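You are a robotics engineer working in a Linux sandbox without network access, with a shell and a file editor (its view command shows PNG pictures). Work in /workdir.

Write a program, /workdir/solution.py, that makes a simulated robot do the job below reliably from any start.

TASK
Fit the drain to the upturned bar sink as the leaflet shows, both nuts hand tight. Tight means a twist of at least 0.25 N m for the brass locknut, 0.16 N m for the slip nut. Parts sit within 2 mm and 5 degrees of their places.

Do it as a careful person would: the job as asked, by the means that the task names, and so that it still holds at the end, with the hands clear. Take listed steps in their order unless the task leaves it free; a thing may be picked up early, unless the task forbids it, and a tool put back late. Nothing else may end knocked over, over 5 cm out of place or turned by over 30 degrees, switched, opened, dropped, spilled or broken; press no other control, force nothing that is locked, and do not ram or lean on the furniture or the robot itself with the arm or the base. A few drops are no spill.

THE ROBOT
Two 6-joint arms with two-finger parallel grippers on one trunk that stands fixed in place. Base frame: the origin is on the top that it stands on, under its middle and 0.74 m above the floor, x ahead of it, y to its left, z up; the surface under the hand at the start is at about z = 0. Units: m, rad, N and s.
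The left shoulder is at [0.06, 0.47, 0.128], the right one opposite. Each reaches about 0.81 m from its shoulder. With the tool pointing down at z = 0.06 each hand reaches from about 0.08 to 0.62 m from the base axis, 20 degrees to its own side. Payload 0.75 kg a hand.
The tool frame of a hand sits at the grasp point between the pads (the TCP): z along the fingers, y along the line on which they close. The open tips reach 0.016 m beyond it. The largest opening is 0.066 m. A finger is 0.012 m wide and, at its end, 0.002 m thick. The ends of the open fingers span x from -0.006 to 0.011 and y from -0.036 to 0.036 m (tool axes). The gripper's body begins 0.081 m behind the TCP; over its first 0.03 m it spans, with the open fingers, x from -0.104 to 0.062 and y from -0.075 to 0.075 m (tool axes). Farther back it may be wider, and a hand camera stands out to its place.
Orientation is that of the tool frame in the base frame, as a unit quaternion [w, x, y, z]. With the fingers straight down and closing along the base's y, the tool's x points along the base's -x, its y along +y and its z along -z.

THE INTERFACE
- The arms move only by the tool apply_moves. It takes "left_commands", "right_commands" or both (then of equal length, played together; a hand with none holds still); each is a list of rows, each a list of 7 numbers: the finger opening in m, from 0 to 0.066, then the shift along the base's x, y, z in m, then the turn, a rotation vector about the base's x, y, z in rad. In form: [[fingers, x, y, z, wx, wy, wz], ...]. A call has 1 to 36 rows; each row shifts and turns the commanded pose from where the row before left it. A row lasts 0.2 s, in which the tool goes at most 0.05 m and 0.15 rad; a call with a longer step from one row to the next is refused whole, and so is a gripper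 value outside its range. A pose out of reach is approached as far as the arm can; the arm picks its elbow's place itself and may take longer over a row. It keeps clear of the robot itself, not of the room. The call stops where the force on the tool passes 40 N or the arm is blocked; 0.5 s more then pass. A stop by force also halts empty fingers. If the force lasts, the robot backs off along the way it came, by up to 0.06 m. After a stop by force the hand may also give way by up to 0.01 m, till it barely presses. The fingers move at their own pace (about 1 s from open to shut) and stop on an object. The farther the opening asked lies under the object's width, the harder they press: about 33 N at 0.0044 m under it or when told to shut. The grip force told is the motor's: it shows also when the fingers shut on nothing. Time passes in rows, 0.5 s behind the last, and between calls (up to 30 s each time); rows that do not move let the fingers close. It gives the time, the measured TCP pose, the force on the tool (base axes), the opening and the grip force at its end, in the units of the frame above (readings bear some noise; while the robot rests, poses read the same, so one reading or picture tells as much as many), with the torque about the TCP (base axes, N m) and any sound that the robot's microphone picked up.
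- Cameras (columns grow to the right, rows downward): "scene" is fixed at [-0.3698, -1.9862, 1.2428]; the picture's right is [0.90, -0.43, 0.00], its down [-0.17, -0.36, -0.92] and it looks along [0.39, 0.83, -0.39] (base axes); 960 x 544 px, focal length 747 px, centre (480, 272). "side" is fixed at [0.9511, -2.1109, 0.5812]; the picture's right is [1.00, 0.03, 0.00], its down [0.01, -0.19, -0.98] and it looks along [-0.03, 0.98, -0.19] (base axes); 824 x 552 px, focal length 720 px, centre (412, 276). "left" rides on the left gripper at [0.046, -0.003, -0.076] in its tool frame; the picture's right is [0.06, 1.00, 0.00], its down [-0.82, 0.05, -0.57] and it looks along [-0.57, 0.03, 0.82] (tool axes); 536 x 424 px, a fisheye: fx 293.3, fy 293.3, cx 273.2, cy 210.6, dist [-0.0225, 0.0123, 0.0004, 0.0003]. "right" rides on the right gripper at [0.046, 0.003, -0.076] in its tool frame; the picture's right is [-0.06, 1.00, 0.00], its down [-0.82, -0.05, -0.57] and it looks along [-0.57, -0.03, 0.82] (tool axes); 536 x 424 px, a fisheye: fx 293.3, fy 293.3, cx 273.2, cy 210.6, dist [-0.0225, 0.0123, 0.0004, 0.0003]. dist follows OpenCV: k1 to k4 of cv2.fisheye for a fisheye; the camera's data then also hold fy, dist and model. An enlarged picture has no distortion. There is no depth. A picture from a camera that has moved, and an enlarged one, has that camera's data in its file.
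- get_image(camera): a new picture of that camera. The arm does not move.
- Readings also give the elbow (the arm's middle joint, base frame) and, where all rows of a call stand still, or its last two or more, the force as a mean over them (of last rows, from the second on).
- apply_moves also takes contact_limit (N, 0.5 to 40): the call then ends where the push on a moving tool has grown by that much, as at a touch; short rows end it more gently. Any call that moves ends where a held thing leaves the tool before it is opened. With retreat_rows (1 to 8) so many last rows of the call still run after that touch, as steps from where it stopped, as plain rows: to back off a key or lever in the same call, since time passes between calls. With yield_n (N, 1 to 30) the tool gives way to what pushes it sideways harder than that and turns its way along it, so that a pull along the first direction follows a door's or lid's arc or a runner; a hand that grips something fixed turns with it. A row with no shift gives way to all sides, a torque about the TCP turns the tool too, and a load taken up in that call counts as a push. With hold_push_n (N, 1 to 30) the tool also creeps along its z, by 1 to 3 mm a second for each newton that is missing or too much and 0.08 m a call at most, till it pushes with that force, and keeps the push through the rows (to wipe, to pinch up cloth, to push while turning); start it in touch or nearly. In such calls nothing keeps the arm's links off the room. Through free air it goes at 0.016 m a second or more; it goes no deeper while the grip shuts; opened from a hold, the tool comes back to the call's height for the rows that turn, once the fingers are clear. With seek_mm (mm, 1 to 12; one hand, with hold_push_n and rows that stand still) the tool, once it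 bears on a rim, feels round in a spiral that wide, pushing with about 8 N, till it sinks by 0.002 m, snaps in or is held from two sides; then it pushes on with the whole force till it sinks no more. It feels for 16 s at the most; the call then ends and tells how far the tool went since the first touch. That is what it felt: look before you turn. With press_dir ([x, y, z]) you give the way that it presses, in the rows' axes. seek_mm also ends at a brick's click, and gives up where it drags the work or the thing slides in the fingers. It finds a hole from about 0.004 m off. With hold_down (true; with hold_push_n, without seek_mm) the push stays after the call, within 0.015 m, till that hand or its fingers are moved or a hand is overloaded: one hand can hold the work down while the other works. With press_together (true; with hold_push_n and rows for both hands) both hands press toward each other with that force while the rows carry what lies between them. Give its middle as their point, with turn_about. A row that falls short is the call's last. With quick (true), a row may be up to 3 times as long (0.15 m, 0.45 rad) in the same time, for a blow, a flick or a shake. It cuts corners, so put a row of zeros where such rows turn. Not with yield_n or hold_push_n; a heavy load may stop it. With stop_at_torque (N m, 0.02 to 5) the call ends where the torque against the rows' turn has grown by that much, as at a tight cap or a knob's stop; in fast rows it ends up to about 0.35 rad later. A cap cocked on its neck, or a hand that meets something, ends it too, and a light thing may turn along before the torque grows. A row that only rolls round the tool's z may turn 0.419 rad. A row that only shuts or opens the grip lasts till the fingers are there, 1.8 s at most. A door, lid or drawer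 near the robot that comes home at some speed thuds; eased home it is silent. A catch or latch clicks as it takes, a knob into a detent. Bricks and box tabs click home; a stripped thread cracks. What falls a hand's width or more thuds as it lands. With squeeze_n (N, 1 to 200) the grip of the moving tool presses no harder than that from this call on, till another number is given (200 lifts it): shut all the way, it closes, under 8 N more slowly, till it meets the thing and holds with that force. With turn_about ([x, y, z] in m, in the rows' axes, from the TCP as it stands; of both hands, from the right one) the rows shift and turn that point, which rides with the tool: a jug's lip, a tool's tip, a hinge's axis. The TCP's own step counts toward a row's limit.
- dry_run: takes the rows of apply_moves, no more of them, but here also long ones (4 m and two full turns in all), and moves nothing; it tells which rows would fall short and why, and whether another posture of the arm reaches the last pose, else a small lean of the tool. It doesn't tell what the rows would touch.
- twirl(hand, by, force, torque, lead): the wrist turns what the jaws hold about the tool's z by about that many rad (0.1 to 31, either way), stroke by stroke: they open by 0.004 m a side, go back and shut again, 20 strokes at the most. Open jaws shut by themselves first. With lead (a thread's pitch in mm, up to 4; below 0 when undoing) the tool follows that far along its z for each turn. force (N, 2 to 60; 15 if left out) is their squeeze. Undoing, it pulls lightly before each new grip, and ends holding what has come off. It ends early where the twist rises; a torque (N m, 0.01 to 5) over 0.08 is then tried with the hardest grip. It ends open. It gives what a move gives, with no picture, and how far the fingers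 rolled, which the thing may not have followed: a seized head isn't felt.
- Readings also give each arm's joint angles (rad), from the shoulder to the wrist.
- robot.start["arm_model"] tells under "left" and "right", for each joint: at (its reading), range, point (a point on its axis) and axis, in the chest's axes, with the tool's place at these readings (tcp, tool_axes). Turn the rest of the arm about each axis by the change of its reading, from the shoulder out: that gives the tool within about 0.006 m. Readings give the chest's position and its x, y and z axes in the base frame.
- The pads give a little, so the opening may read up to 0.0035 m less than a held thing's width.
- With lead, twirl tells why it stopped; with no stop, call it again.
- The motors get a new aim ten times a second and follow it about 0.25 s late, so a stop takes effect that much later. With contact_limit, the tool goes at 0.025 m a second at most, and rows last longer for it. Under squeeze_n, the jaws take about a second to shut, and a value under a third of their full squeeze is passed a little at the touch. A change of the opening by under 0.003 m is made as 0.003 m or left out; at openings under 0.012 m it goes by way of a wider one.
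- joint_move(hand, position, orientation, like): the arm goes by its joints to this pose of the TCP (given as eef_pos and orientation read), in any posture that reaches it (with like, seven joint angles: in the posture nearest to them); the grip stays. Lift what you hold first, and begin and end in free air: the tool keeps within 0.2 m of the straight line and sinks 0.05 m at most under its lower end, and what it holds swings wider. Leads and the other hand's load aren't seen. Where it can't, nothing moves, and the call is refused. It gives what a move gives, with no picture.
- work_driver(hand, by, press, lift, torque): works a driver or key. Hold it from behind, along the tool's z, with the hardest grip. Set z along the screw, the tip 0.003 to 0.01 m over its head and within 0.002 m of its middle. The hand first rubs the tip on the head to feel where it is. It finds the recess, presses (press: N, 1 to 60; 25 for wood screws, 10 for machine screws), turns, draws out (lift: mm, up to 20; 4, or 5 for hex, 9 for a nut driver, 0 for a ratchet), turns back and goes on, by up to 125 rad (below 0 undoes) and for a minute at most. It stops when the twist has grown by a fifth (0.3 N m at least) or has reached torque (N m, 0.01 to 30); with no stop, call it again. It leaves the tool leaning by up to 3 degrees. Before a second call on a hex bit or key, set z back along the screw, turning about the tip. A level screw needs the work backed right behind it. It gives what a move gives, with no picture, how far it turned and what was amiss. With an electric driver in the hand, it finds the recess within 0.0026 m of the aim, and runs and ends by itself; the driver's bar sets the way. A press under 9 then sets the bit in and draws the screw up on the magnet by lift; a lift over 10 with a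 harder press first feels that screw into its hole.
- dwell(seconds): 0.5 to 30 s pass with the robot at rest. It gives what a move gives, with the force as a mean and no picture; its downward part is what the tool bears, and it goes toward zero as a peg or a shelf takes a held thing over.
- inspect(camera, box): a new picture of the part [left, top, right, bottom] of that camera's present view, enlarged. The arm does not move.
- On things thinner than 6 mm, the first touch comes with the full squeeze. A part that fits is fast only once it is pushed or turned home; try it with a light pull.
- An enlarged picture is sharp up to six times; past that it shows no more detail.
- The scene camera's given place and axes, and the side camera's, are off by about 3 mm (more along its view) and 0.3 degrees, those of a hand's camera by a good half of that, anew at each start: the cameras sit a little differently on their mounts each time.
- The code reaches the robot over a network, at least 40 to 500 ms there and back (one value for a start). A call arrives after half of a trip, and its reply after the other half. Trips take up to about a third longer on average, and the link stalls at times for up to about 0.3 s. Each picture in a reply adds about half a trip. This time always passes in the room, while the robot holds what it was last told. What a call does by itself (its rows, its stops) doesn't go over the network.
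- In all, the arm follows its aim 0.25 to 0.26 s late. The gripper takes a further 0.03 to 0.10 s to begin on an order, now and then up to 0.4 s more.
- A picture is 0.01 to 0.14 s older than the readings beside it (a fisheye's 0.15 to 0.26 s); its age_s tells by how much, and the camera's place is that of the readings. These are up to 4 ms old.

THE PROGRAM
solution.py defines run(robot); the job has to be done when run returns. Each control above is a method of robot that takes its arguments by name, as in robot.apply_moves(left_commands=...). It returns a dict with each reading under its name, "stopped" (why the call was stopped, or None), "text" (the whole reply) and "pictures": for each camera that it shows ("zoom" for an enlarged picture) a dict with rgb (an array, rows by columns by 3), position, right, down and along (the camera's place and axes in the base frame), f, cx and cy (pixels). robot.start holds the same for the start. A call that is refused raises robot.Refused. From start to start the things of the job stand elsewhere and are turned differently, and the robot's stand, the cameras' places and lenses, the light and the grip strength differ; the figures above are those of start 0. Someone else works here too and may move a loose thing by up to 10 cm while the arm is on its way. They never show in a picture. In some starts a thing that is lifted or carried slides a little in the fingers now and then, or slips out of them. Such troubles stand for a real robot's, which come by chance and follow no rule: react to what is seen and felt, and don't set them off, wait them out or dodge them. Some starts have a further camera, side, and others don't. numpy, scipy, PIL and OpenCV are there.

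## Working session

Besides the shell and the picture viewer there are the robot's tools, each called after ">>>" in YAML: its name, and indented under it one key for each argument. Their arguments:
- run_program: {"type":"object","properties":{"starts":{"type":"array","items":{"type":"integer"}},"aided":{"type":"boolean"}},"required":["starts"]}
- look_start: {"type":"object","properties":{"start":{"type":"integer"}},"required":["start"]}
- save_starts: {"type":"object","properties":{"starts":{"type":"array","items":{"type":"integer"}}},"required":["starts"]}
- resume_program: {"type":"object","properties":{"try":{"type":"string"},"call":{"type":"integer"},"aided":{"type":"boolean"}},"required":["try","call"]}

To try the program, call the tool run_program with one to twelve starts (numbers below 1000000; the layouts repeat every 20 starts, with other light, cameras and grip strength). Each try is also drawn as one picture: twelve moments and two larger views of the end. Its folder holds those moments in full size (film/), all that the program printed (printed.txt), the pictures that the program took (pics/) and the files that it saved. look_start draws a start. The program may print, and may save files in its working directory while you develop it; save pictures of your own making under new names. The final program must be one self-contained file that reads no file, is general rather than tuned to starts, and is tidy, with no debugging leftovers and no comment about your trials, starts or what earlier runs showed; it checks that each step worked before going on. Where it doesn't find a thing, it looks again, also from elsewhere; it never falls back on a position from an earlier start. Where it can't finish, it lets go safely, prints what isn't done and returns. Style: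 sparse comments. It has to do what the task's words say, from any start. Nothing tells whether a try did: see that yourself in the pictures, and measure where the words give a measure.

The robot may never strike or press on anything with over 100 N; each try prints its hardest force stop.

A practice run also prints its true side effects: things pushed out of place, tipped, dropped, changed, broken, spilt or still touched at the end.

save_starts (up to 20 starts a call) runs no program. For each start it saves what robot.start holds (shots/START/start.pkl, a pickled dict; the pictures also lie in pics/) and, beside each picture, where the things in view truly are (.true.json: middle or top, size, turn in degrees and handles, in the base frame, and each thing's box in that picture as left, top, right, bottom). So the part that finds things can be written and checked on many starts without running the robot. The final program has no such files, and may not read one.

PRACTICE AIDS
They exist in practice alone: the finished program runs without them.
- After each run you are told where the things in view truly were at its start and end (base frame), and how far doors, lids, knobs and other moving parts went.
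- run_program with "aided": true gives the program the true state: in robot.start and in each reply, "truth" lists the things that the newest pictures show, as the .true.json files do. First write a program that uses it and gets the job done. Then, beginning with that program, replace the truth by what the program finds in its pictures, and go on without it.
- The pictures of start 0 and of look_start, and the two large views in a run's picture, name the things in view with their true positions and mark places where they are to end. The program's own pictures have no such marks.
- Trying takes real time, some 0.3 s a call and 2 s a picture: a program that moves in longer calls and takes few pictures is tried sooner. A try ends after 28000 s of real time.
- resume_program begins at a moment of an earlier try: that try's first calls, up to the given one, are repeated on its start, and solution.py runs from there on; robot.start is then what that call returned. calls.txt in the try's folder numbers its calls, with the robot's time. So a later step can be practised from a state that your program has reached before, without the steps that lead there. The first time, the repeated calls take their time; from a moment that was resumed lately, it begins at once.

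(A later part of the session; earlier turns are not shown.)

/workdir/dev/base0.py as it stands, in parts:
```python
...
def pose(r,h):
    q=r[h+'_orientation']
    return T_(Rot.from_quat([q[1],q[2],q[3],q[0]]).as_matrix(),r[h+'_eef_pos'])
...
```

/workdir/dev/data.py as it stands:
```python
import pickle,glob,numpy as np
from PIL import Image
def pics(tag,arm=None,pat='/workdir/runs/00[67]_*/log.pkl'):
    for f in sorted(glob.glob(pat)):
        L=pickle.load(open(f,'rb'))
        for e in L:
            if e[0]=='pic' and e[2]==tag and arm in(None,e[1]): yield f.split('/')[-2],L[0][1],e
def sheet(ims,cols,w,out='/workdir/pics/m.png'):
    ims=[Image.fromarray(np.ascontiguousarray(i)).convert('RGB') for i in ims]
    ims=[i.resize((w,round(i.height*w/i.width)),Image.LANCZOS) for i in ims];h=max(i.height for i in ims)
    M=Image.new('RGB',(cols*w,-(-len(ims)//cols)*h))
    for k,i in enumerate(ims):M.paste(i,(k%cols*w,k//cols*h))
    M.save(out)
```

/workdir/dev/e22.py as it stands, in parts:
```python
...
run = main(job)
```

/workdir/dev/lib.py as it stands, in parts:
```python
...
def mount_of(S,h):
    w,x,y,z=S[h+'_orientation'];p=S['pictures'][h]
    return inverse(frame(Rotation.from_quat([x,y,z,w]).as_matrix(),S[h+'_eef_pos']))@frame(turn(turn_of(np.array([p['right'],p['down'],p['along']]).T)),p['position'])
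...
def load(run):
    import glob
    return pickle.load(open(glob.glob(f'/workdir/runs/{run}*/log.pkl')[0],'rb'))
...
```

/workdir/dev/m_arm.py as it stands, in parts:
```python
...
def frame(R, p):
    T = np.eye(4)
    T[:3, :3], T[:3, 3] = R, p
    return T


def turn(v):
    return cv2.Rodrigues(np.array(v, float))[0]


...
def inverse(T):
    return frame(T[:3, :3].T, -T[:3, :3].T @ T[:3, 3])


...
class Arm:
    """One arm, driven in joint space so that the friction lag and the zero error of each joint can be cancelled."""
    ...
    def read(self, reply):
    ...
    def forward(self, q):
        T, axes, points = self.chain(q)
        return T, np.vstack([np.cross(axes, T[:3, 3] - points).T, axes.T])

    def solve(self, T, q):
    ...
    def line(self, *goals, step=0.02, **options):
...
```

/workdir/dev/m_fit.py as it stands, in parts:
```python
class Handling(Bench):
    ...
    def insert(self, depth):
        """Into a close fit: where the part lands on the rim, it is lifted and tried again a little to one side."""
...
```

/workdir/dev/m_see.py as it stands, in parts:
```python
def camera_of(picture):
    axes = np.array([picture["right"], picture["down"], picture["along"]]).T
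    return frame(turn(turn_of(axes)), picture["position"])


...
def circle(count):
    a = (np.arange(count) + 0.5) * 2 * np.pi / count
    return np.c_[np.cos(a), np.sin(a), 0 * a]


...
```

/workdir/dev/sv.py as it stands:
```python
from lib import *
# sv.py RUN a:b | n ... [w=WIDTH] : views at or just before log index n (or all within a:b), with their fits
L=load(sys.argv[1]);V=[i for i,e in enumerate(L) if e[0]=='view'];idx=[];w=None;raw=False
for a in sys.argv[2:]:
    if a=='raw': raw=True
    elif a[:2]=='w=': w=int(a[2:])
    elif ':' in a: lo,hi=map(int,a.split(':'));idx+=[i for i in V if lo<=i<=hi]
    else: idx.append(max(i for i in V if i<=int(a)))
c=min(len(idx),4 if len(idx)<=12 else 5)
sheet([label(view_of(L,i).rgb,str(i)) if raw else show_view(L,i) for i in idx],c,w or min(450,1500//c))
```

```bash
cd /workdir/dev; python3 sv.py 036_start23 126 133 139 160 164 191 196 234; sed -n '/plan gasket/,$p' ../runs/036_start8/trace.txt | sed 's/array//g' | grep -v sight | cut -c1-175 | head -120
```

```text
[48 L119 65s] plan gasket 0.22 left 11.46 -91.09
[61 L140 86s]   down [-0.5 -0.8  1.6] [ 0.1 -2.9  2.3]
[62 L143 86s]   off [ 0.7  1.6 -1.7] [1.6 1.  1.5]
[65 L148 92s]   held 0.77 [ 2.2 27.   6.9] [-11.1  -0.1] 5.80
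[67 L152 95s]   held 0.75 [ 2.2 27.   6.9] [-11.2  -0.1] 5.80
[69 L158 95s] sink 0.90 [253.4  80.8 150.3] [ 0.1 -0.2 -0.3]
[71 L163 99s]   rel [ 1.6  1.6 20.2] [-0.4  0.5] 0.77 0.81 H [ 2.1 27.   6.9] S [253.5  80.8 150.1] [ 0.3 -0.1] F [-0.7 -0.8  4.1]
[73 L168 101s]   rel [-0.2  0.5 14.5] [0.6 0.5] 0.82 0.90 H [ 2.1 27.   6.9] S [253.1  81.4 149.9] [-0.1 -0.4] F [ 0.3 -0.1  2.8]
[75 L173 102s]   rel [-1.6 -0.7 12.2] [-0.2  0.2] 0.80 0.91 H [ 2.1 27.   6.9] S [253.1  81.3 150.3] [-0.2 -0.4] F [ 0.9 -1.8  4.3]
[77 L178 104s]   rel [-1.4 -0.5  8.9] [-0.4  0.4] 0.77 0.90 H [ 2.1 27.1  6.9] S [253.2  81.1 150.3] [-0.1 -0.3] F [ 0.4 -1.4  3.1]
[79 L183 106s]   rel [ 1.  -0.5 13.2] [-1.2  0.3] 0.81 0.81 H [ 2.1 27.1  6.9] S [253.3  81.1 150.1] [ 0.1 -0.2] F [-2.8  7.  -3.2]
[81 L188 108s]   rel [0.3 0.8 8.3] [-0.8  0.2] 0.75 0.90 H [ 2.1 27.1  6.8] S [253.   81.1 150.4] [-0.1 -0.3] F [-1.2  1.5  0.8]
[83 L193 110s]   rel [ 0.2 -1.1 12.3] [-0.6  0.1] 0.79 0.90 H [ 2.1 27.1  6.9] S [252.9  81.2 150.6] [-0.2 -0.5] F [-3.3  6.9 -3.1]
[85 L198 112s]   rel [-1.   1.8  8.8] [-0.4 -0.2] 0.76 0.89 H [ 2.1 27.1  6.8] S [253.3  80.9 150.3] [-0.1 -0.3] F [-1.1  3.3  0.6]
[89 L203 118s] DONE gasket ([0.252, 0.089, 0.122], [0.105, 0.139], 22) ([0.252, 0.09, 0.076], [0.0, 0.151], 0)
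[89 L203 118s] plan washer 0.46 right 22.92 22.00
[101 L223 136s]   down [ 0.8 -0.  -0.5] [1.3 1.  4.5]
[102 L226 136s]   off [-0.9 -0.4  0.5] [ 1.1  0.  -0.1]
[105 L231 140s]   held 0.82 [ 1.8 -0.2 11.8] [-22.8  -0.1] 59.20
[107 L235 145s]   held 0.77 [ 1.8 -0.2 11.8] [-23.   -0.1] 59.20
[109 L241 145s] sink 0.75 [253.7  82.4 150.1] [ 0.2  0.1 -0.2]
[111 L246 149s]   rel [ 0.4 -1.7 14.1] [-0.1  0.3] 0.80 0.66 H [ 1.9 -0.2 11.7] S [253.   82.4 150.3] [0.  0.1] F [ 5.7 15.7  4. ]
[113 L251 151s]   rel [-1.   0.5  6.5] [ 0.2 -0.3] 0.83 0.75 H [ 1.8 -0.2 11.8] S [253.   82.8 149.9] [-0.1  0. ] F [1.3 2.6 3.8]
[115 L256 153s]   rel [-0.8 -0.6 -7.1] [-0.   0.1] 0.63 0.66 H [ 1.8 -0.2 11.9] S [252.7  82.7 150. ] [-0.2  0.2] F [1.4 3.1 3.8]
[117 L261 155s]   rel [ 0.9  0.9 -0.5] [-0.3 -0.4] 0.81 0.63 H [ 1.6 -0.3 11.9] S [253.   82.6 149.7] [-0.2  0.1] F [ -5.2 -13.4  -5.1]
[119 L266 157s]   rel [-0.6 -0.6 -8.1] [0.1 0.1] 0.66 0.66 H [ 1.8 -0.1 11.6] S [252.9  82.4 150.1] [-0.2  0.3] F [1.7 3.9 4.1]
[121 L271 159s]   rel [-0.1  0.9 -0.4] [ 0.1 -0.2] 0.83 0.60 H [ 1.7 -0.3 11.9] S [253.3  82.7 150. ] [-0.2  0.1] F [ -4.5 -12.8  -4.4]
[123 L276 161s]   rel [-0.  -1.1 -8.6] [0.1 0.4] 0.69 0.66 H [ 1.8 -0.3 11.7] S [252.9  82.4 150.1] [-0.1  0.1] F [1.5 6.2 2.6]
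[125 L281 163s]   rel [-0.2 -0.2 -2.5] [-0.2  0.1] 0.69 0.64 H [ 1.7 -0.3 11.9] S [253.4  82.7 149.8] [-0.2  0.2] F [-1.9 -7.9 -2.2]
[127 L286 165s]   rel [ -0.2   0.1 -13. ] [ 0.7 -0.4] 0.71 0.62 H [ 1.7 -0.2 11.9] S [252.2  82.2 149.1] [-0.1  0.1] F [1.6 1.4 4. ]
[130 L290 169s] DONE washer ([0.251, 0.088, 0.126], [0.108, 0.143], 22) ([0.252, 0.09, 0.076], [0.0, 0.151], 0)
[130 L290 169s] plan locknut 0.82 right 28.65 -1.38
[142 L310 185s]   down [0.1 0.9 0.9] [-6.4 -4.7  0.4]
[143 L313 185s]   off [-0.8  0.6 -0.1] [0.7 0.5 0.5]
[146 L318 189s]   held 0.67 [ 2.1 -0.3  8.2] [-29.   -0.5] 57.10
[148 L322 193s]   held 0.74 [ 2.2 -0.4  8.1] [-28.7  -0.6] 57.10
[150 L328 193s] sink 0.76 [253.7  82.3 150.2] [ 0.2 -0.1 -0.3]
[152 L333 197s]   rel [-1.4 -2.2 11.8] [0.5 0.9] 0.79 0.69 H [ 2.  -0.4  8.2] S [253.4  82.3 150.5] [-0.  0.] F [ 5.4 15.6  2.4]
[154 L338 199s]   rel [ 0.1 -0.  17.9] [-0.   0.2] 0.73 0.65 H [ 2.  -0.4  8.2] S [253.7  82.5 150.8] [0.3 0. ] F [ 1.   0.3 -5.2]
[156 L343 202s]   rel [-0.9  0.1  5.9] [ 0.1 -0.4] 0.80 0.71 H [ 1.9 -0.4  8.4] S [253.2  82.5 150.5] [-0.1 -0. ] F [ 3.8 12.2  2.2]
[158 L348 204s]   rel [ 0.5 -0.5 -3.4] [-0.4 -0.5] 0.67 0.73 H [ 1.6 -0.3  9. ] S [253.   82.5 150.1] [-0.2  0. ] F [1.7 2.2 3. ]
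[160 L353 206s]   rel [ -0.5   0.6 -11.7] [-0.2 -0.7] 0.79 0.64 H [ 1.5 -0.3  9.3] S [253.   82.7 150.3] [-0.5  0.3] F [ 0.  -0.5  2.5]
[162 L358 208s]   rel [  0.3   1.1 -13.2] [ 0.1 -0.8] 0.82 0.58 H [ 1.3 -0.3  9.5] S [252.8  82.6 150.6] [-0.4 -0.2] F [0.2 2.2 3.8]
[164 L363 210s]   rel [  2.    0.3 -13.1] [-0.6 -0.4] 0.75 0.69 H [ 1.4 -0.3  9.3] S [253.2  82.7 150.2] [-0.6  0.1] F [-0.7 -3.9  0.3]
[166 L368 212s]   rel [ -0.7  -0.1 -13.9] [ 0.2 -0.6] 0.78 0.64 H [ 1.3 -0.3  9.4] S [253.1  82.8 150.2] [-0.7  0.3] F [-3.  -7.7 -3. ]
[168 L373 214s]   rel [  0.7   0.5 -13.5] [-0.2 -0.5] 0.78 0.66 H [ 1.3 -0.3  9.4] S [253.   82.7 150.2] [-0.5  0.3] F [-0.9 -3.5 -0.8]
[170 L378 216s]   rel [ -0.5  -0.8 -13.9] [-0.1 -0.2] 0.74 0.60 H [ 1.3 -0.3  9.6] S [252.8  82.7 150.1] [-0.6  0.6] F [-2.7 -6.9 -1.9]
[174 L383 221s] DONE locknut ([0.251, 0.089, 0.135], [0.119, 0.151], 15) ([0.252, 0.09, 0.076], [0.0, 0.151], 0)
[174 L383 221s] plan tailpiece 0.52 right 28.65 34.88
[190 L409 241s]   down [-0.3  0.8  0.3] [-0.3  1.2  4.6]
[191 L412 241s]   off [-2.8  0.8  0.4] [1.7 2.2 1. ]
[195 L418 247s]   held 0.74 [-18.9  -0.9 -40. ] [-30.   -0.4] 29.90
[197 L422 252s]   held 0.77 [-18.8  -1.3 -40. ] [-30.   -0.7] 29.90
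[199 L428 252s] sink 0.66 [253.1  80.6 155.9] [-1.1 -0.8 -1.3]
[201 L433 255s]   rel [-0.2 -1.2 15.7] [-0.6  1.1] 0.69 0.62 H [-18.2  -1.1 -40. ] S [253.5  81.9 152.1] [-0.2 -0.5] F [ 5.9 14.7  3.7]
[203 L438 257s]   rel [-0.8 -1.5 13.1] [-0.3  0.1] 0.74 0.64 H [-17.7  -1.2 -40.2] S [253.6  82.6 150.8] [ 0.3 -0.2] F [ 5.4 16.2  5.2]
[205 L443 259s]   rel [-0.1 -1.9 14.2] [-0.9  0.2] 0.73 0.70 H [-17.4  -1.1 -40.2] S [253.9  82.8 149.3] [0.5 0. ] F [ 3.2 10.3  2. ]
[207 L448 261s]   rel [-0.3  1.2 13.4] [-1.1 -0.5] 0.70 0.72 H [-17.4  -1.1 -40.1] S [254.4  82.9 149.1] [0.6 0.3] F [ 4.5 11.7  4.1]
[209 L453 263s]   rel [ 0.7 -0.1  0.6] [-0.1 -0.1] 0.71 0.67 H [-17.1  -1.  -40.1] S [254.1  82.7 148.4] [0.4 0.4] F [-4.4 -8.5 -2.9]
[211 L458 265s]   rel [1.3 1.2 6.4] [-0.2 -0.3] 0.74 0.62 H [-17.1  -1.  -40.1] S [254.1  83.2 148.4] [0.7 0.3] F [-2.5 -6.7 -3. ]
[213 L463 267s]   rel [-0.  -0.8 -2.4] [-0.1 -0. ] 0.67 0.69 H [-16.8  -1.  -40.5] S [254.1  83.5 147.9] [0.6 0.5] F [1.5 3.5 3.3]
[215 L468 269s]   rel [0.3 1.4 8. ] [-0.1 -0.9] 0.77 0.67 H [-16.6  -1.  -40.6] S [254.1  83.2 148.3] [0.7 0.4] F [-3.8 -8.7 -3.5]
[217 L473 271s]   rel [-0.9  0.3 -5.3] [ 0.4 -1.1] 0.70 0.70 H [-16.2  -1.1 -41. ] S [254.2  82.3 150.3] [0.2 0.2] F [1.6 6.4 3.1]
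[217 L473 271s] FAILED the tailpiece is far off its way
[220 L478 275s]   held 0.69 [-16.6  -0.9 -41.8] [-27.4  -0.4] 29.90
[222 L484 275s] sink 0.77 [253.8  81.1 154.1] [-0.7 -0.4 -1. ]
[224 L489 279s]   rel [-0.6 -0.2 10.7] [0.3 0.1] 0.71 0.73 H [-16.   -0.9 -41.3] S [253.   81.3 153.5] [-0.6 -0.6] F [1.6 4.  3.6]
[226 L494 281s]   rel [ 0.4  1.7 18. ] [ 0.3 -0.7] 0.74 0.69 H [-15.6  -0.9 -41.3] S [253.3  81.4 153.8] [-0.7 -0.8] F [0.3 0.1 0.8]
[228 L499 283s]   rel [ 0.2 -0.5  4.4] [-0.3  0.5] 0.72 0.72 H [-15.2  -0.9 -41.3] S [253.1  81.4 153.2] [-0.5 -0.6] F [2.2 3.1 2. ]
[230 L504 285s]   rel [-0.2 -0.1 14. ] [-0.2 -0.1] 0.73 0.70 H [-15.1  -0.9 -41.4] S [253.3  81.3 153.6] [-0.5 -0.7] F [ -4.8 -12.1  -7.4]
[232 L509 287s]   rel [-1.5 -1.5 16.8] [-0.4  0.6] 0.76 0.70 H [-15.1  -0.9 -41.4] S [253.5  82.6 150.6] [ 0.  -0.3] F [0.4 1.5 2.2]
[234 L514 289s]   rel [-0.4  0.  12.9] [-0.8  0.7] 0.71 0.68 H [-15.3  -0.9 -41.4] S [253.5  82.5 149.7] [ 0.2 -0.1] F [2.2 4.7 4.6]
[236 L519 291s]   rel [-2.   0.7  3.1] [-0.2  0. ] 0.76 0.78 H [-15.4  -0.9 -41.4] S [254.4  82.2 150. ] [0.4 0.2] F [3.  9.3 0.4]
[238 L524 293s]   rel [ 1.8 -0.4  2.5] [-0.9  0. ] 0.74 0.71 H [-15.2  -0.9 -41.3] S [254.   83.3 149. ] [0.5 0.2] F [ 6.9 17.2  4.7]
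[240 L529 295s]   rel [ 1.4 -0.1  7.2] [-0.5 -0.4] 0.74 0.70 H [-15.2  -0.9 -41.4] S [253.6  82.8 149.8] [ 0.4 -0.1] F [ 0.4  0.6 -4.3]
[242 L534 297s]   rel [-2.2  0.4 -1.6] [ 0.3 -0.4] 0.70 0.74 H [-15.2  -0.8 -41.5] S [254.1  82.1 151.4] [ 0.  -0.1] F [ 6.6 16.   5.1]
[244 L539 299s]   rel [0.6 1.  4.6] [-0.1 -0.9] 0.71 0.69 H [-15.2  -0.9 -41.4] S [253.7  81.4 152.1] [-0.1 -0.4] F [-0.1 -1.7 -6.2]
[246 L544 301s]   rel [ 0.9 -0.1  4.8] [-0.2 -0.8] 0.75 0.71 H [-15.1  -0.8 -41.4] S [253.5  81.5 152.4] [-0.2 -0.3] F [ 5.6 13.3  3.6]
[248 L549 303s]   rel [-1.1 -0.5  5.9] [-0.2 -0.6] 0.75 0.72 H [-15.1  -0.8 -41.4] S [254.1  82.  151.3] [ 0.1 -0. ] F [3.2 9.7 3. ]
[250 L554 305s]   rel [ 0.3 -0.1 -2.7] [-0.6 -0.7] 0.75 0.73 H [-15.   -0.8 -41.4] S [254.1  81.8 151.2] [0. 0.] F [ 5.5 17.2  5.4]
[252 L559 307s]   rel [ 0.3  0.1 -2.7] [-0.2 -0.9] 0.72 0.69 H [-14.7  -0.8 -41.6] S [254.   82.2 150.7] [0.1 0. ] F [-4.3 -7.9 -1.3]
[254 L564 309s]   rel [ 0.4  0.5 -8.5] [ 0.  -0.2] 0.71 0.77 H [-14.4  -0.7 -41.5] S [254.   82.2 150.1] [0.2 0. ] F [ -6.9 -14.3  -5.2]
[257 L568 314s] DONE tailpiece ([0.252, 0.09, 0.197], [0.143, 0.251], 0) ([0.252, 0.09, 0.076], [0.0, 0.151], 0)
[257 L568 314s] plan slip nut 0.64 right 34.38 27.11
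[269 L588 330s]   down [-0.6 -1.9 -0.5] [-0.9  0.5  3.2]
[270 L591 330s]   off [ 1.2 -1.7 -0.5] [-0.4 -2.1 -0.3]
[274 L597 335s]   held 0.69 [ 1.3 -0.2  3.4] [-34.1   0.6] 50.30
[276 L601 340s]   held 0.58 [ 2.1 -0.1  3.2] [-32.6   0.5] 50.00
[279 L609 342s]   rel [ 0.6  1.1 18.1] [0.5 0.9] 0.62 0.65 H [ 2.1 -0.1  3.3] S [255.2  83.  250.9] [-0.2 -0.1] F [ -5.3 -13.5  -7.9]
[279 L609 342s] FAILED the slip nut is far off its way
[282 L614 348s]   held 0.63 [ 2.4 -0.1  2.7] [-32.9   0.6] 50.00
[285 L622 350s]   rel [-0.5 -0.3 22. ] [0.6 1.1] 0.60 0.67 H [ 2.4 -0.1  2.7] S [255.1  82.8 251.1] [-0.2 -0.1] F [-0.7  0.7  4. ]
[287 L627 352s]   rel [ 1.7  2.2 24.4] [-0.   0.4] 0.60 0.73 H [ 2.2 -0.1  3.1] S [254.9  82.8 251.1] [-0.  -0.2] F [0.2 1.1 1.9]
[289 L632 354s]   rel [ 1.6 -1.4 10.3] [0.2 0.3] 0.71 0.66 H [ 2.  -0.1  3.3] S [254.9  82.7 250.8] [-0.2 -0.2] F [ 7.2 16.6  5.7]
[291 L637 356s]   rel [ 0.1  1.1 17.5] [ 0.6 -1. ] 0.64 0.74 H [ 2.2 -0.1  3.1] S [255.1  82.6 251.1] [ 0.  -0.2] F [-1.1 -2.  -5.5]
[293 L642 358s]   rel [-1.3 -1.   9.4] [0.9 0.2] 0.72 0.67 H [ 2.  -0.1  3.3] S [255.   82.4 250.8] [-0.1 -0.1] F [ 5.3 16.   7.1]
[295 L647 360s]   rel [ 0.7 -0.  17.4] [ 0.3 -0.7] 0.67 0.72 H [ 2.1 -0.1  3.2] S [255.   82.7 250.7] [ 0.1 -0.2] F [ 1.7  3.9 -1.4]
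[297 L652 362s]   rel [-0.9  0.2 10.3] [ 0.5 -0.1] 0.66 0.66 H [ 2.  -0.1  3.3] S [255.   82.8 250.7] [-0.  -0.2] F [3.2 6.3 1.2]
[299 L657 364s]   rel [-0.3 -0.3 12.7] [ 0.3 -0.2] 0.65 0.67 H [ 2.  -0.1  3.3] S [255.   82.6 250.8] [-0.  -0.2] F [2.5 5.2 0.7]
[301 L662 367s]   rel [-0.5 -0.6 -2.6] [-0.5 -1. ] 0.73 0.76 H [ 2.5 -0.1  2.9] S [255.1  83.3 249.2] [-0.6  0.1] F [ 5.8 15.   6. ]
[303 L667 368s]   rel [0.8 1.4 5.1] [-0.2 -0.6] 0.64 0.68 H [ 2.  -0.1  3.3] S [255.   82.8 250.9] [-0.2 -0.1] F [-0.5 -2.  -4.7]
[305 L672 370s]   rel [-0.4 -1.3  0.5] [0.2 0.6] 0.69 0.75 H [ 2.2 -0.1  3. ] S [254.7  82.7 250.8] [-0.2 -0.1] F [ 3.5  5.7 -1.3]
[307 L677 372s]   rel [-0.   0.8  7.9] [-0.1 -0.6] 0.66 0.65 H [ 2.  -0.1  3.3] S [254.8  82.7 251.2] [-0.1 -0.1] F [-1.2 -2.1 -5.3]
[309 L682 374s]   rel [ 0.5 -0.9  1.9] [-0.1  0.2] 0.71 0.64 H [ 2.1 -0.1  3.2] S [254.9  82.7 250.7] [-0.2 -0.1] F [ 5.9 13.5  5.8]
[311 L687 376s]   rel [-1.4  0.5  2.9] [ 0.2 -0.5] 0.67 0.63 H [ 2.  -0.1  3.3] S [255.1  82.9 250.8] [-0.3  0. ] F [3.5 8.  2.6]
[313 L692 378s]   rel [0.9 0.4 4. ] [-0.3 -0.5] 0.66 0.66 H [ 2.1 -0.1  3.2] S [254.8  82.9 251. ] [-0.2 -0.2] F [ 1.   3.6 -1.4]
[315 L697 380s]   rel [-0.4 -0.5  1.2] [-0.  -0.1] 0.71 0.65 H [ 2.1 -0.1  3.1] S [254.9  82.8 250.5] [-0.2 -0.1] F [2.1 6.4 0.1]
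[317 L702 382s]   rel [-0.5 -0.6  1.6] [-0.  -0.2] 0.70 0.64 H [ 2.1 -0.1  3.2] S [254.9  82.9 250.5] [-0.3 -0. ] F [2.5 5.4 2.4]
[319 L707 384s]   rel [-0.4 -0.7  1.4] [-0.1 -0.5] 0.68 0.60 H [ 2.1 -0.1  3.2] S [255.   82.9 251.1] [-0.5  0. ] F [2.4 3.5 1.4]
[321 L712 386s]   rel [1.4 0.1 2.7] [-0.5 -0.5] 0.62 0.65 H [ 2.2 -0.1  3.1] S [254.9  83.  250.9] [-0.3 -0.1] F [ 5.3 12.3  5.7]
[323 L717 388s]   rel [-2.2  1.1  2. ] [ 0.1 -1.2] 0.65 0.63 H [ 2.  -0.1  3.3] S [254.8  83.1 251.2] [-0.5  0.1] F [ 0.9  2.9 -0.7]
[326 L723 392s]   rel [ 0.2 -1.2 -2.4] [-2.9 -0.9] 0.56 0.70 H [ 2.5 -0.1  2.9] S [257.5  82.5 250.7] [-0.1  1.4] F [ 4.2 11.   5. ]
[328 L728 394s]   rel [  0.2  -0.8 -12.9] [-0.8 -0.5] 0.68 0.57 H [ 2.5 -0.1  2.9] S [258.9  83.6 250.7] [-0.8  2.4] F [ -7.3 -13.7  -6.6]
[330 L733 396s]   rel [  0.2  -0.8 -16. ] [-0.2 -0.4] 0.73 0.58 H [ 2.5 -0.1  2.8] S [259.6  84.7 251. ] [-1.3  2.7] F [-4.8 -9.5 -4.3]
[333 L737 400s] DONE slip nut ([0.252, 0.09, 0.158], [0.148, 0.167], 0) ([0.252, 0.09, 0.076], [0.0, 0.151], 0)
```

View /workdir/pics/m.png

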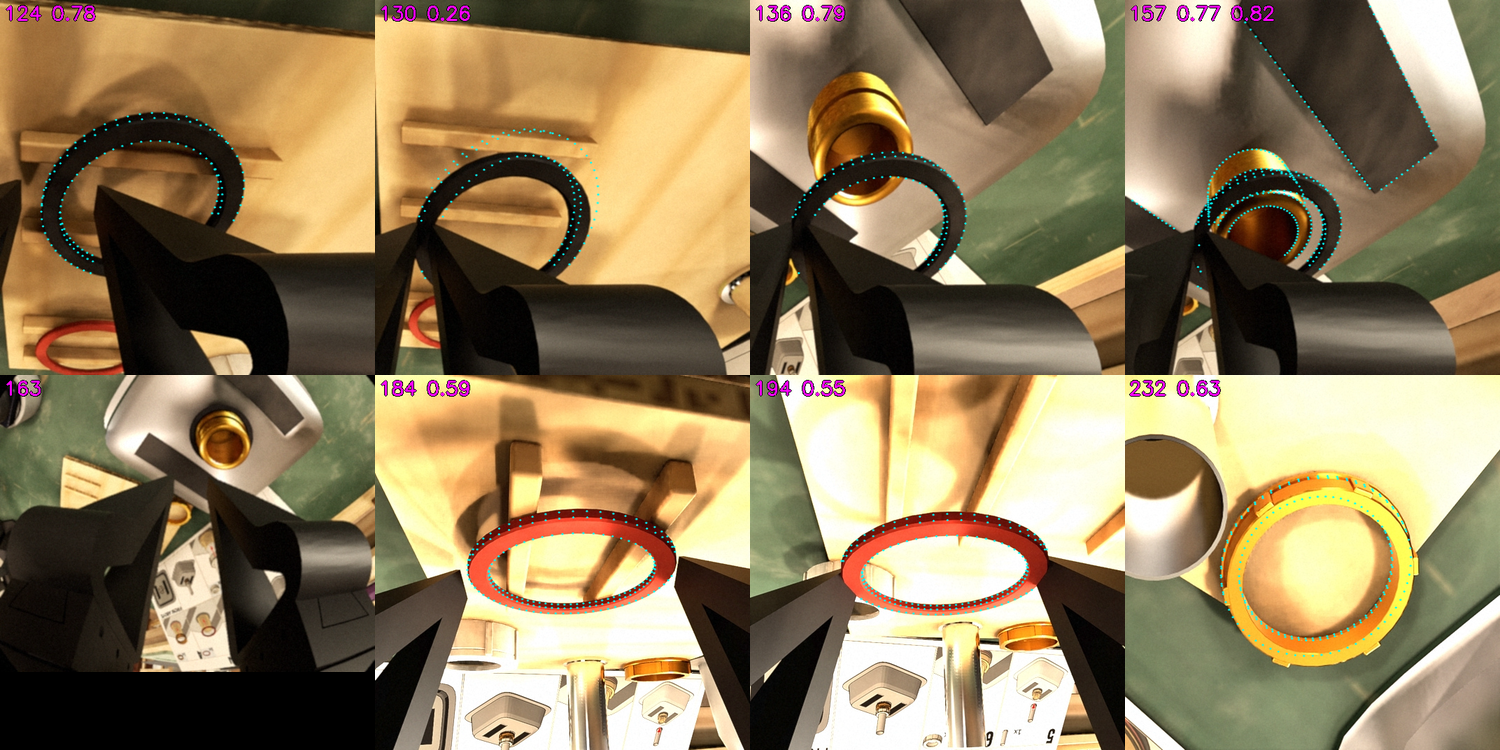

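```bash
cd /workdir/dev; cat > jt.py <<'E'
from lib import *
class Fake:
    def __init__(s,k): s.start=pickle.load(open(f'/workdir/shots/{k%20}/start.pkl','rb'))
def joint_log(run,name):
    L=load(run);k=int(run.split('start')[1]);A=Arm(Fake(k),name);out=[];n=0;C=None
    for i,e in enumerate(L):
        if e[0]!='call': continue
        n+=1
        if e[1]!='apply_moves': continue
        r=e[3];A.read(r);rows=e[2].get(name+'_commands')
        if C is None: C=A.forward(A.aim)[0]
        if rows is None: continue
        for w in rows: C=frame(turn(w[4:])@C[:3,:3],C[:3,3]+w[1:4])
        if r['stopped']: C=A.pose
        aim=A.solve(C,A.q)
        if aim is not None: out.append((n,len(rows),aim,A.q.copy(),A.force.copy(),A.pose.copy()))
    return A,out
if __name__=='__main__':
    A,o=joint_log(sys.argv[1],sys.argv[2]);lo,hi=map(int,sys.argv[3:5]);np.set_printoptions(precision=0,formatter={'float':lambda x:f'{x:5.0f}'})
    for a,b in zip(o,o[1:]):
        if lo<=b[0]<=hi: print(b[0],b[1],'daim',(b[2]-a[2])*1e3,'dq',(b[3]-a[3])*1e3,'lag',(b[2]-b[3])*1e3,'F',b[4])
E
python3 jt.py 036_start8 right 108 128;python3 jt.py 036_start8 right 290 322; python3 jt.py 036_start8 left 70 86
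```

```text
110 6 daim [   15   -49    83   -11   -54    21] dq [    9    -6    65    -4   -49    10] lag [    4   -41    -0    -4    -2     6] F [    6    16     4]
112 4 daim [    1    42    28     7   -35     3] dq [    3     3    23     2   -30    11] lag [    2    -1     5     1    -7    -2] F [    1     3     4]
114 4 daim [   -1     2    30    -8   -30   -12] dq [    0     2    40    -2   -33   -11] lag [    1    -1    -4    -5    -4    -3] F [    1     3     4]
116 3 daim [   -0     0   -26    -3     8    -0] dq [    0     0   -18    -6     8    -0] lag [    1    -1   -12    -2    -3    -3] F [   -5   -13    -5]
118 3 daim [    0     0    27     8    -7     0] dq [    0     2    19     5   -12     0] lag [    0    -2    -5     2     2    -3] F [    2     4     4]
120 3 daim [   -0    -0   -30    -7    13    -0] dq [   -1    -1   -22    -0    17    -1] lag [    1    -1   -13    -5    -2    -2] F [   -4   -13    -4]
122 3 daim [    0     0    28    -2   -10     0] dq [    0     2    22    -3   -13     1] lag [    1    -3    -7    -4     1    -3] F [    2     6     3]
124 3 daim [   -0    -0   -31     7    13    -0] dq [    0    -1   -17     1    15    -1] lag [    0    -2   -20     2    -1    -2] F [   -2    -8    -2]
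126 4 daim [   -1     8    47     2   -36    10] dq [    1     2    29     1   -34     8] lag [   -1     4    -3     3    -4     0] F [    2     1     4]
128 1 daim [    0     0    -0     0     0    -0] dq [   -1     1     9     7    -7    -1] lag [   -1     3   -12    -4     3     1] F [    1     5     3]
290 3 daim [   -0     0   -20    14    -2    -0] dq [    0    -4    -9    10    -8     2] lag [    3   -37   -11     0     1     0] F [   -1    -2    -6]
292 3 daim [   -0    -0    30    -6    -2     0] dq [    0     1    16     3     4     0] lag [    3   -38     3   -10    -5     0] F [    5    16     7]
294 3 daim [    0     0   -21    -5    -4    -0] dq [   -0    -3   -16    -9     1     0] lag [    3   -35    -2    -5   -10    -0] F [    2     4    -1]
296 3 daim [   -0    -0    32     8    -8     0] dq [    2     0    20     2   -12     2] lag [    1   -36    10     1    -7    -2] F [    3     6     1]
298 3 daim [   -0     0   -21   -10     6    -0] dq [    0    -2    -5    -5     5    -0] lag [    1   -34    -7    -3    -6    -2] F [    2     5     1]
300 4 daim [    1    -6    59    -4   -38    -4] dq [    1     2    45    -1   -36    -3] lag [    1   -42     7    -6    -8    -3] F [    6    15     6]
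302 3 daim [    0     0   -32    -1     9    -0] dq [   -1    -2   -15    -1     3    -2] lag [    1   -39    -9    -6    -1    -1] F [   -0    -2    -5]
304 3 daim [   -0    -0    19     7     7     0] dq [    1    -1    12    -1     6     3] lag [    0   -38    -2     1    -0    -4] F [    4     6    -1]
306 3 daim [   -0     0   -21     0    -7    -0] dq [    0    -3   -17     1     0     1] lag [    0   -35    -6     1    -7    -4] F [   -1    -2    -5]
308 3 daim [    0    -0    29    -5    -5     0] dq [    0     1    16    -5    -2     1] lag [    0   -36     8     0   -10    -5] F [    6    14     6]
310 3 daim [   -0     0   -18     9    -3    -0] dq [   -0    -1     1    11    -7    -1] lag [    0   -35   -11    -2    -6    -4] F [    4     8     3]
312 3 daim [   -0     0    -0   -13    -0     0] dq [    0    -1     1   -12    -5    -0] lag [    0   -34   -12    -3    -1    -4] F [    1     4    -1]
314 3 daim [    0    -0    22     9    -1     0] dq [   -0    -1     9     6    -0    -1] lag [    1   -33     2    -0    -1    -2] F [    2     6     0]
316 3 daim [    0    -0     0    -1    -4     0] dq [   -0    -1    -0     1     1     0] lag [    1   -32     2    -2    -6    -3] F [    2     5     2]
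318 3 daim [   -0    -0     2    -5    -6     0] dq [   -0    -1     0    -0    -1     0] lag [    1   -32     3    -7   -10    -3] F [    2     4     1]
320 3 daim [    0    -0     1    -1    -5     0] dq [    1    -0     1    -8    -9     2] lag [    0   -31     3     1    -6    -4] F [    5    12     6]
322 3 daim [    0    -0     3    12     4     0] dq [   -0    -1     2    19     0    -5] lag [    1   -30     4    -7    -2     1] F [    1     3    -1]
70 7 daim [   -1    42    45     6   -60     1] dq [   -6     4    44     1   -54     1] lag [   -2    -3    12     2   -13     3] F [   -1    -1     4]
72 3 daim [   -0     0    14    11   -21    -0] dq [   -1     0    19    13   -21    -1] lag [   -1    -3     7     0   -13     4] F [    0    -0     3]
74 2 daim [   13     6     5   -19    -7     2] dq [   12     2     6   -16    -9     8] lag [    1     1     6    -3   -11    -2] F [    1    -2     4]
76 3 daim [    0     0     5    -9    -6    -0] dq [    0     2    10    -1   -12    -4] lag [    0    -1     1   -11    -5     2] F [    0    -1     3]
78 3 daim [    0    -0   -21    -8    15     0] dq [   -0     1   -14   -11    14    -0] lag [    1    -1    -6    -7    -4     2] F [   -3     7    -3]
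80 3 daim [   -0    -0    22     9   -12    -0] dq [   -0    -0    16     0   -14     1] lag [    1    -1    -0     1    -2     2] F [   -1     2     1]
82 3 daim [    0     0   -24     3    15     0] dq [    0     1   -16     5    13    -1] lag [    1    -3    -9    -1     0     3] F [   -3     7    -3]
84 3 daim [   -0    -0    19    -1     0    -0] dq [   -0     0     9     0     2     0] lag [    1    -3     1    -2    -1     3] F [   -1     3     1]
86 3 daim [    0     0   -21    -4   -10     0] dq [   -1     1    -9    -1    -6    -1] lag [    2    -4   -11    -6    -4     3] F [   -3     6    -2]
```

```bash
cd /workdir/dev; cat > /tmp/a.py <<'E'
import sys; sys.path.insert(0,'/workdir/dev')
from jt import *
import matplotlib
E
python3 /tmp/a.py 2>&1 | tail -1
sed -i 's/A.force.copy(),A.pose.copy()))/A.force.copy(),A.pose.copy(),A.forward(A.q)[1].T@np.r_[A.force,A.torque]))/' jt.py
cat > plot.py <<'E'
import cv2,numpy as np
def scatter(x,y,title='',size=(360,300),line=False):
    im=np.full((size[1],size[0],3),255,np.uint8);x=np.array(x,float);y=np.array(y,float)
    x0,x1,y0,y1=x.min(),x.max(),y.min(),y.max()
    U=(20+(x-x0)/(x1-x0+1e-9)*(size[0]-30)).astype(int);V=(size[1]-20-(y-y0)/(y1-y0+1e-9)*(size[1]-50)).astype(int)
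    for k,(u,v) in enumerate(zip(U,V)):
        c=(int(255*k/len(U)),0,int(255-255*k/len(U)));cv2.circle(im,(u,v),2,c,-1)
        if line and k: cv2.line(im,(U[k-1],V[k-1]),(u,v),(170,170,170))
    cv2.putText(im,f'{title} x {x0:.1f}..{x1:.1f} y {y0:.2f}..{y1:.2f}',(3,14),0,.42,(0,0,0));cv2.rectangle(im,(0,0),(size[0]-1,size[1]-1),(0,0,0))
    return im
E
cat > /tmp/a.py <<'E'
import sys; sys.path.insert(0,'/workdir/dev')
from jt import *
from plot import scatter
ims=[]
for run,name,lo,hi in (('036_start8','right',285,324),('036_start8','right',105,170),('036_start8','left',66,88)):
    A,o=joint_log(run,name);o=[e for e in o if lo<=e[0]<=hi]
    lag=np.array([e[2]-e[3] for e in o])*1e3;tau=np.array([e[6] for e in o])
    for j in (1,2,3,4): ims.append(scatter(lag[:,j],tau[:,j],f'j{j+1}'))
    print(o[5][3])
sheet(ims,4,360)
E
python3 /tmp/a.py
```

```text
ModuleNotFoundError: No module named 'matplotlib'
[1.2  0.44 0.91 0.14 1.18 0.06]
[1.21 0.54 1.07 0.12 1.11 0.06]
[ 1.2   0.12  1.62 -0.11  1.21  0.03]
```

View /workdir/pics/m.png

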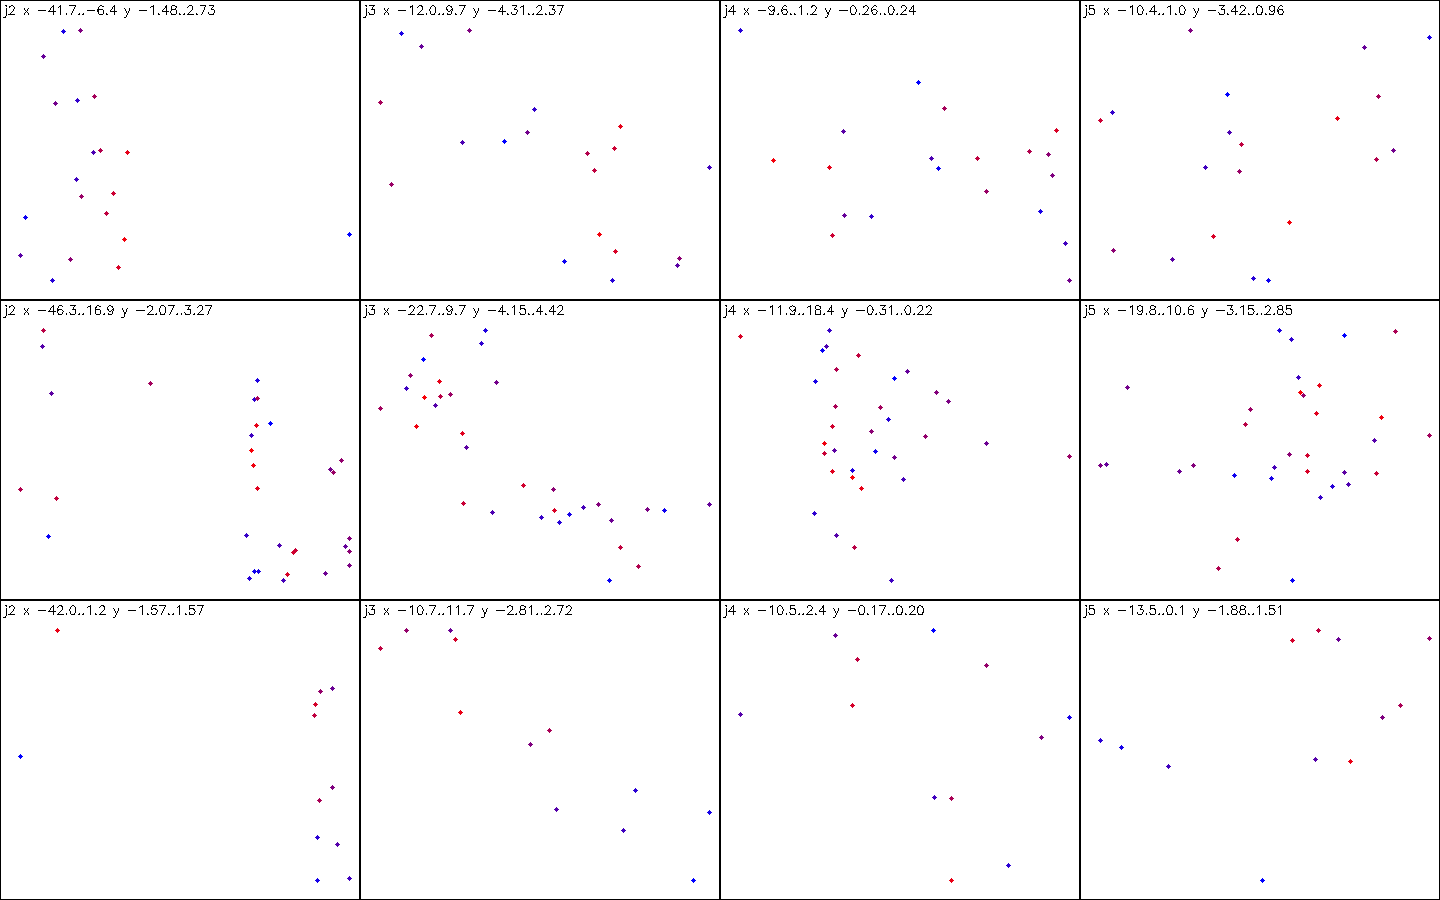

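```bash
cd /workdir/dev; cat > /tmp/a.py <<'E'
import sys; sys.path.insert(0,'/workdir/dev')
from jt import *
run,name,lo,hi=sys.argv[1],sys.argv[2],int(sys.argv[3]),int(sys.argv[4])
A,o=joint_log(run,name);L=load(run);n=0;told=mount_of(Fake(int(run.split('start')[1])).start,name);O={e[0]:e for e in o}
np.set_printoptions(formatter={'float':lambda x:f'{x:5.1f}'});prev=None;off=None
for e in L:
    if e[0]=='call': n+=1;t=e[3].get('time_s')
    if e[0]=='view' and n-1 in O and lo<=n<=hi:
        q=A.solve(camera_of(e[1])@inverse(told),O[n-1][3]);d=(q-O[n-1][3])*1e3
        print(n-1,'pic-reply',d,'lag',(O[n-1][2]-q)*1e3,'F',O[n-1][4], e[1].get('age_s'))
E
python3 /tmp/a.py 036_start8 right 108 130;python3 /tmp/a.py 036_start8 right 300 324; python3 - <<'E'
import sys; sys.path.insert(0,'/workdir/dev')
from lib import *
L=load('036_start8');C=[e for e in L if e[0]=='call'];print(C[125][2]);print(C[125][3]['text']);print(C[127][2]);print(C[127][3]['text'][:420])
E
```

```text
110 pic-reply [  1.3  -3.5   6.5  -1.1  -1.4   0.3] lag [  3.2 -37.3  -6.7  -3.2  -0.6   5.8] F [  5.7  15.7   4.0] 0.248
112 pic-reply [  0.3  -1.7   3.8   0.0  -0.7  -0.5] lag [  1.5   0.3   1.5   0.5  -6.7  -1.8] F [  1.3   2.6   3.8] 0.23
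114 pic-reply [  0.6  -1.3   3.2  -0.3  -0.8  -1.1] lag [  0.2   0.6  -7.3  -4.7  -3.2  -2.1] F [  1.4   3.1   3.8] 0.252
116 pic-reply [  0.5  -2.6   4.6  -0.6  -1.3  -0.9] lag [  0.2   1.8 -17.0  -1.0  -1.9  -1.9] F [ -5.2 -13.4  -5.1] 0.224
118 pic-reply [ -0.5  -3.0   5.5   0.5  -1.2  -2.5] lag [  0.8   0.6 -10.6   1.2   2.8  -0.8] F [  1.7   3.9   4.1] 0.233
120 pic-reply [  0.1  -1.2   1.7   0.2   0.4  -0.7] lag [  0.8  -0.2 -14.5  -5.3  -2.5  -1.7] F [ -4.5 -12.8  -4.4] 0.245
122 pic-reply [  0.2  -2.4   4.1  -0.2  -1.4  -1.1] lag [  0.5  -0.6 -11.0  -3.5   1.9  -1.9] F [  1.5   6.2   2.6] 0.23
124 pic-reply [ -0.2  -1.1   2.4   0.1  -1.3  -0.9] lag [  0.7  -0.8 -22.6   1.9  -0.2  -1.5] F [ -1.9  -7.9  -2.2] 0.232
126 pic-reply [ -0.4  -1.6   6.7   2.0  -0.2  -1.9] lag [ -0.9   5.8  -9.4   1.2  -3.5   1.9] F [  1.6   1.4   4.0] 0.244
129 pic-reply [  0.5  -2.4   1.5  -0.1   2.0  -1.1] lag [ -2.4 -39.5 -18.8  -3.0   3.5  -5.6] F [  0.3   0.2  -5.4] 0.232
300 pic-reply [  0.1  -2.5  10.2  -0.1  -4.5  -2.4] lag [  0.7 -39.2  -2.7  -6.1  -3.4  -0.6] F [  5.8  15.0   6.0] 0.246
302 pic-reply [  0.3  -2.6   3.6  -0.8  -1.3  -0.6] lag [  1.1 -36.6 -12.9  -5.4  -0.0  -0.4] F [ -0.5  -2.0  -4.7] 0.234
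304 pic-reply [  0.3  -2.8   3.9  -0.4  -0.8  -0.2] lag [  0.1 -35.1  -6.3   1.6   0.5  -3.7] F [  3.5   5.7  -1.3] 0.243
306 pic-reply [  0.3  -2.5   4.8  -0.4  -1.8  -0.3] lag [ -0.1 -32.7 -11.0   1.0  -5.5  -4.2] F [ -1.2  -2.1  -5.3] 0.228
308 pic-reply [ -0.1  -2.6   5.1  -0.7  -2.4  -1.1] lag [  0.1 -33.7   2.5   1.2  -7.5  -4.2] F [  5.9  13.5   5.8] 0.227
310 pic-reply [  0.2  -2.8   5.1  -0.5  -2.0  -0.1] lag [  0.0 -32.2 -16.4  -1.0  -3.6  -3.8] F [  3.5   8.0   2.6] 0.226
312 pic-reply [  0.3  -2.2   3.6   0.6  -0.8  -0.9] lag [ -0.1 -31.4 -15.7  -3.6  -0.0  -3.0] F [  1.0   3.6  -1.4] 0.225
314 pic-reply [  0.3  -2.3   4.3   0.3  -0.9  -0.4] lag [  0.3 -30.7  -2.8  -0.5   0.0  -2.1] F [  2.1   6.4   0.1] 0.223
316 pic-reply [  0.6  -2.7   5.1  -0.3  -1.6  -0.2] lag [  0.3 -29.7  -3.1  -1.6  -3.9  -2.3] F [  2.5   5.4   2.4] 0.229
318 pic-reply [  0.4  -2.6   4.8  -0.5  -1.3  -0.2] lag [  0.5 -29.0  -1.4  -6.1  -9.1  -2.3] F [  2.4   3.5   1.4] 0.234
320 pic-reply [ -0.1  -1.6   2.3   0.2  -0.2  -1.1] lag [  0.5 -29.6   1.1   0.6  -6.3  -2.9] F [  5.3  12.3   5.7] 0.239
322 pic-reply [  0.6  -2.4   4.2  -0.6  -1.8  -1.1] lag [ -0.1 -27.7  -0.4  -6.1  -0.4   2.2] F [  0.9   2.9  -0.7] 0.245
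{'right_commands': [[0.0, -0.0006785627047944387, -0.00224803582907529, -0.008784452209120053, -0.012479040031875955, 0.008133045613436233, -0.007257087235632692], [0.0, 0.00023487637988611754, 0.0002473719018766529, -0.005854066915578049, -0.004971009560464461, 0.0029489600068446148, -0.0024481544394849243], [0.0, 0.00015844652989172037, 4.445038560213499e-05, -0.0026323869037351844, 0.00013658589376889014, 0.0009996186060856717, -0.002435967993773522], [0.0, 0.00015922201748846954, 4.3822322930348045e-05, -0.002632743046365904, 0.00013506587314077284, 0.0009912278035315513, -0.0024287037890987607]]}
time_s: 165.2
left_eef_pos: [0.2892, 0.484, 0.2782]
left_orientation: [-0.004, 0.016, 0.999, 0.037]
left_force: [3.0, -0.1, 0.0]
left_wrist_torque: [0.01, 0.01, 0.02]
left_gripper_width: 0.0156
left_finger_force: 0.0
left_joint angles: [0.003, -0.41, 0.0, 1.812, -0.075, 1.747, -0.044]
left_elbow: [-0.005, 0.4699, 0.4269]
right_eef_pos: [0.2476, 0.0884, 0.161]
right_orientation: [0.137, -0.514, 0.829, 0.175]
right_force: [1.6, 1.4, 4.0]
right_wrist_torque: [-0.21, 0.07, 0.02]
right_gripper_width: 0.0592
right_finger_force: 11.3
right_joint angles: [1.21, 0.539, 0.0, 1.079, 0.122, 1.093, 0.066]
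right_elbow: [0.1328, -0.2781, 0.3549]
right joints allow a turn about the tool's z of: [2.967, -3.142]
chest position: [-0.0001, -0.0001, 0.1279]
chest axes: [[1.0, 0.0, 0.0], [0.0, 1.0, 0.0], [0.0, 0.0, 1.0]]
{'right_commands': [[0.066, 0.0, 0.0, 0.0, 0.0, 0.0, 0.0]], 'squeeze_n': 200}
time_s: 166.9
left_eef_pos: [0.2891, 0.484, 0.2782]
left_orientation: [-0.004, 0.016, 0.999, 0.037]
left_force: [1.3, -0.5, 0.3]
left_mean force: [1.73, -0.13, 0.62]
left_wrist_torque: [0.03, -0.01, 0.01]
left_gripper_width: 0.0156
left_finger_force: 0.1
left_joint angles: [0.003, -0.41, 0.0, 1.813, -0.075, 1.747, -0.044]
left_elbow: [-0.005, 0.4699, 0.4269]
right_eef_pos: [0.2467, 0.0882, 0.1578]
right_orientation: 
```

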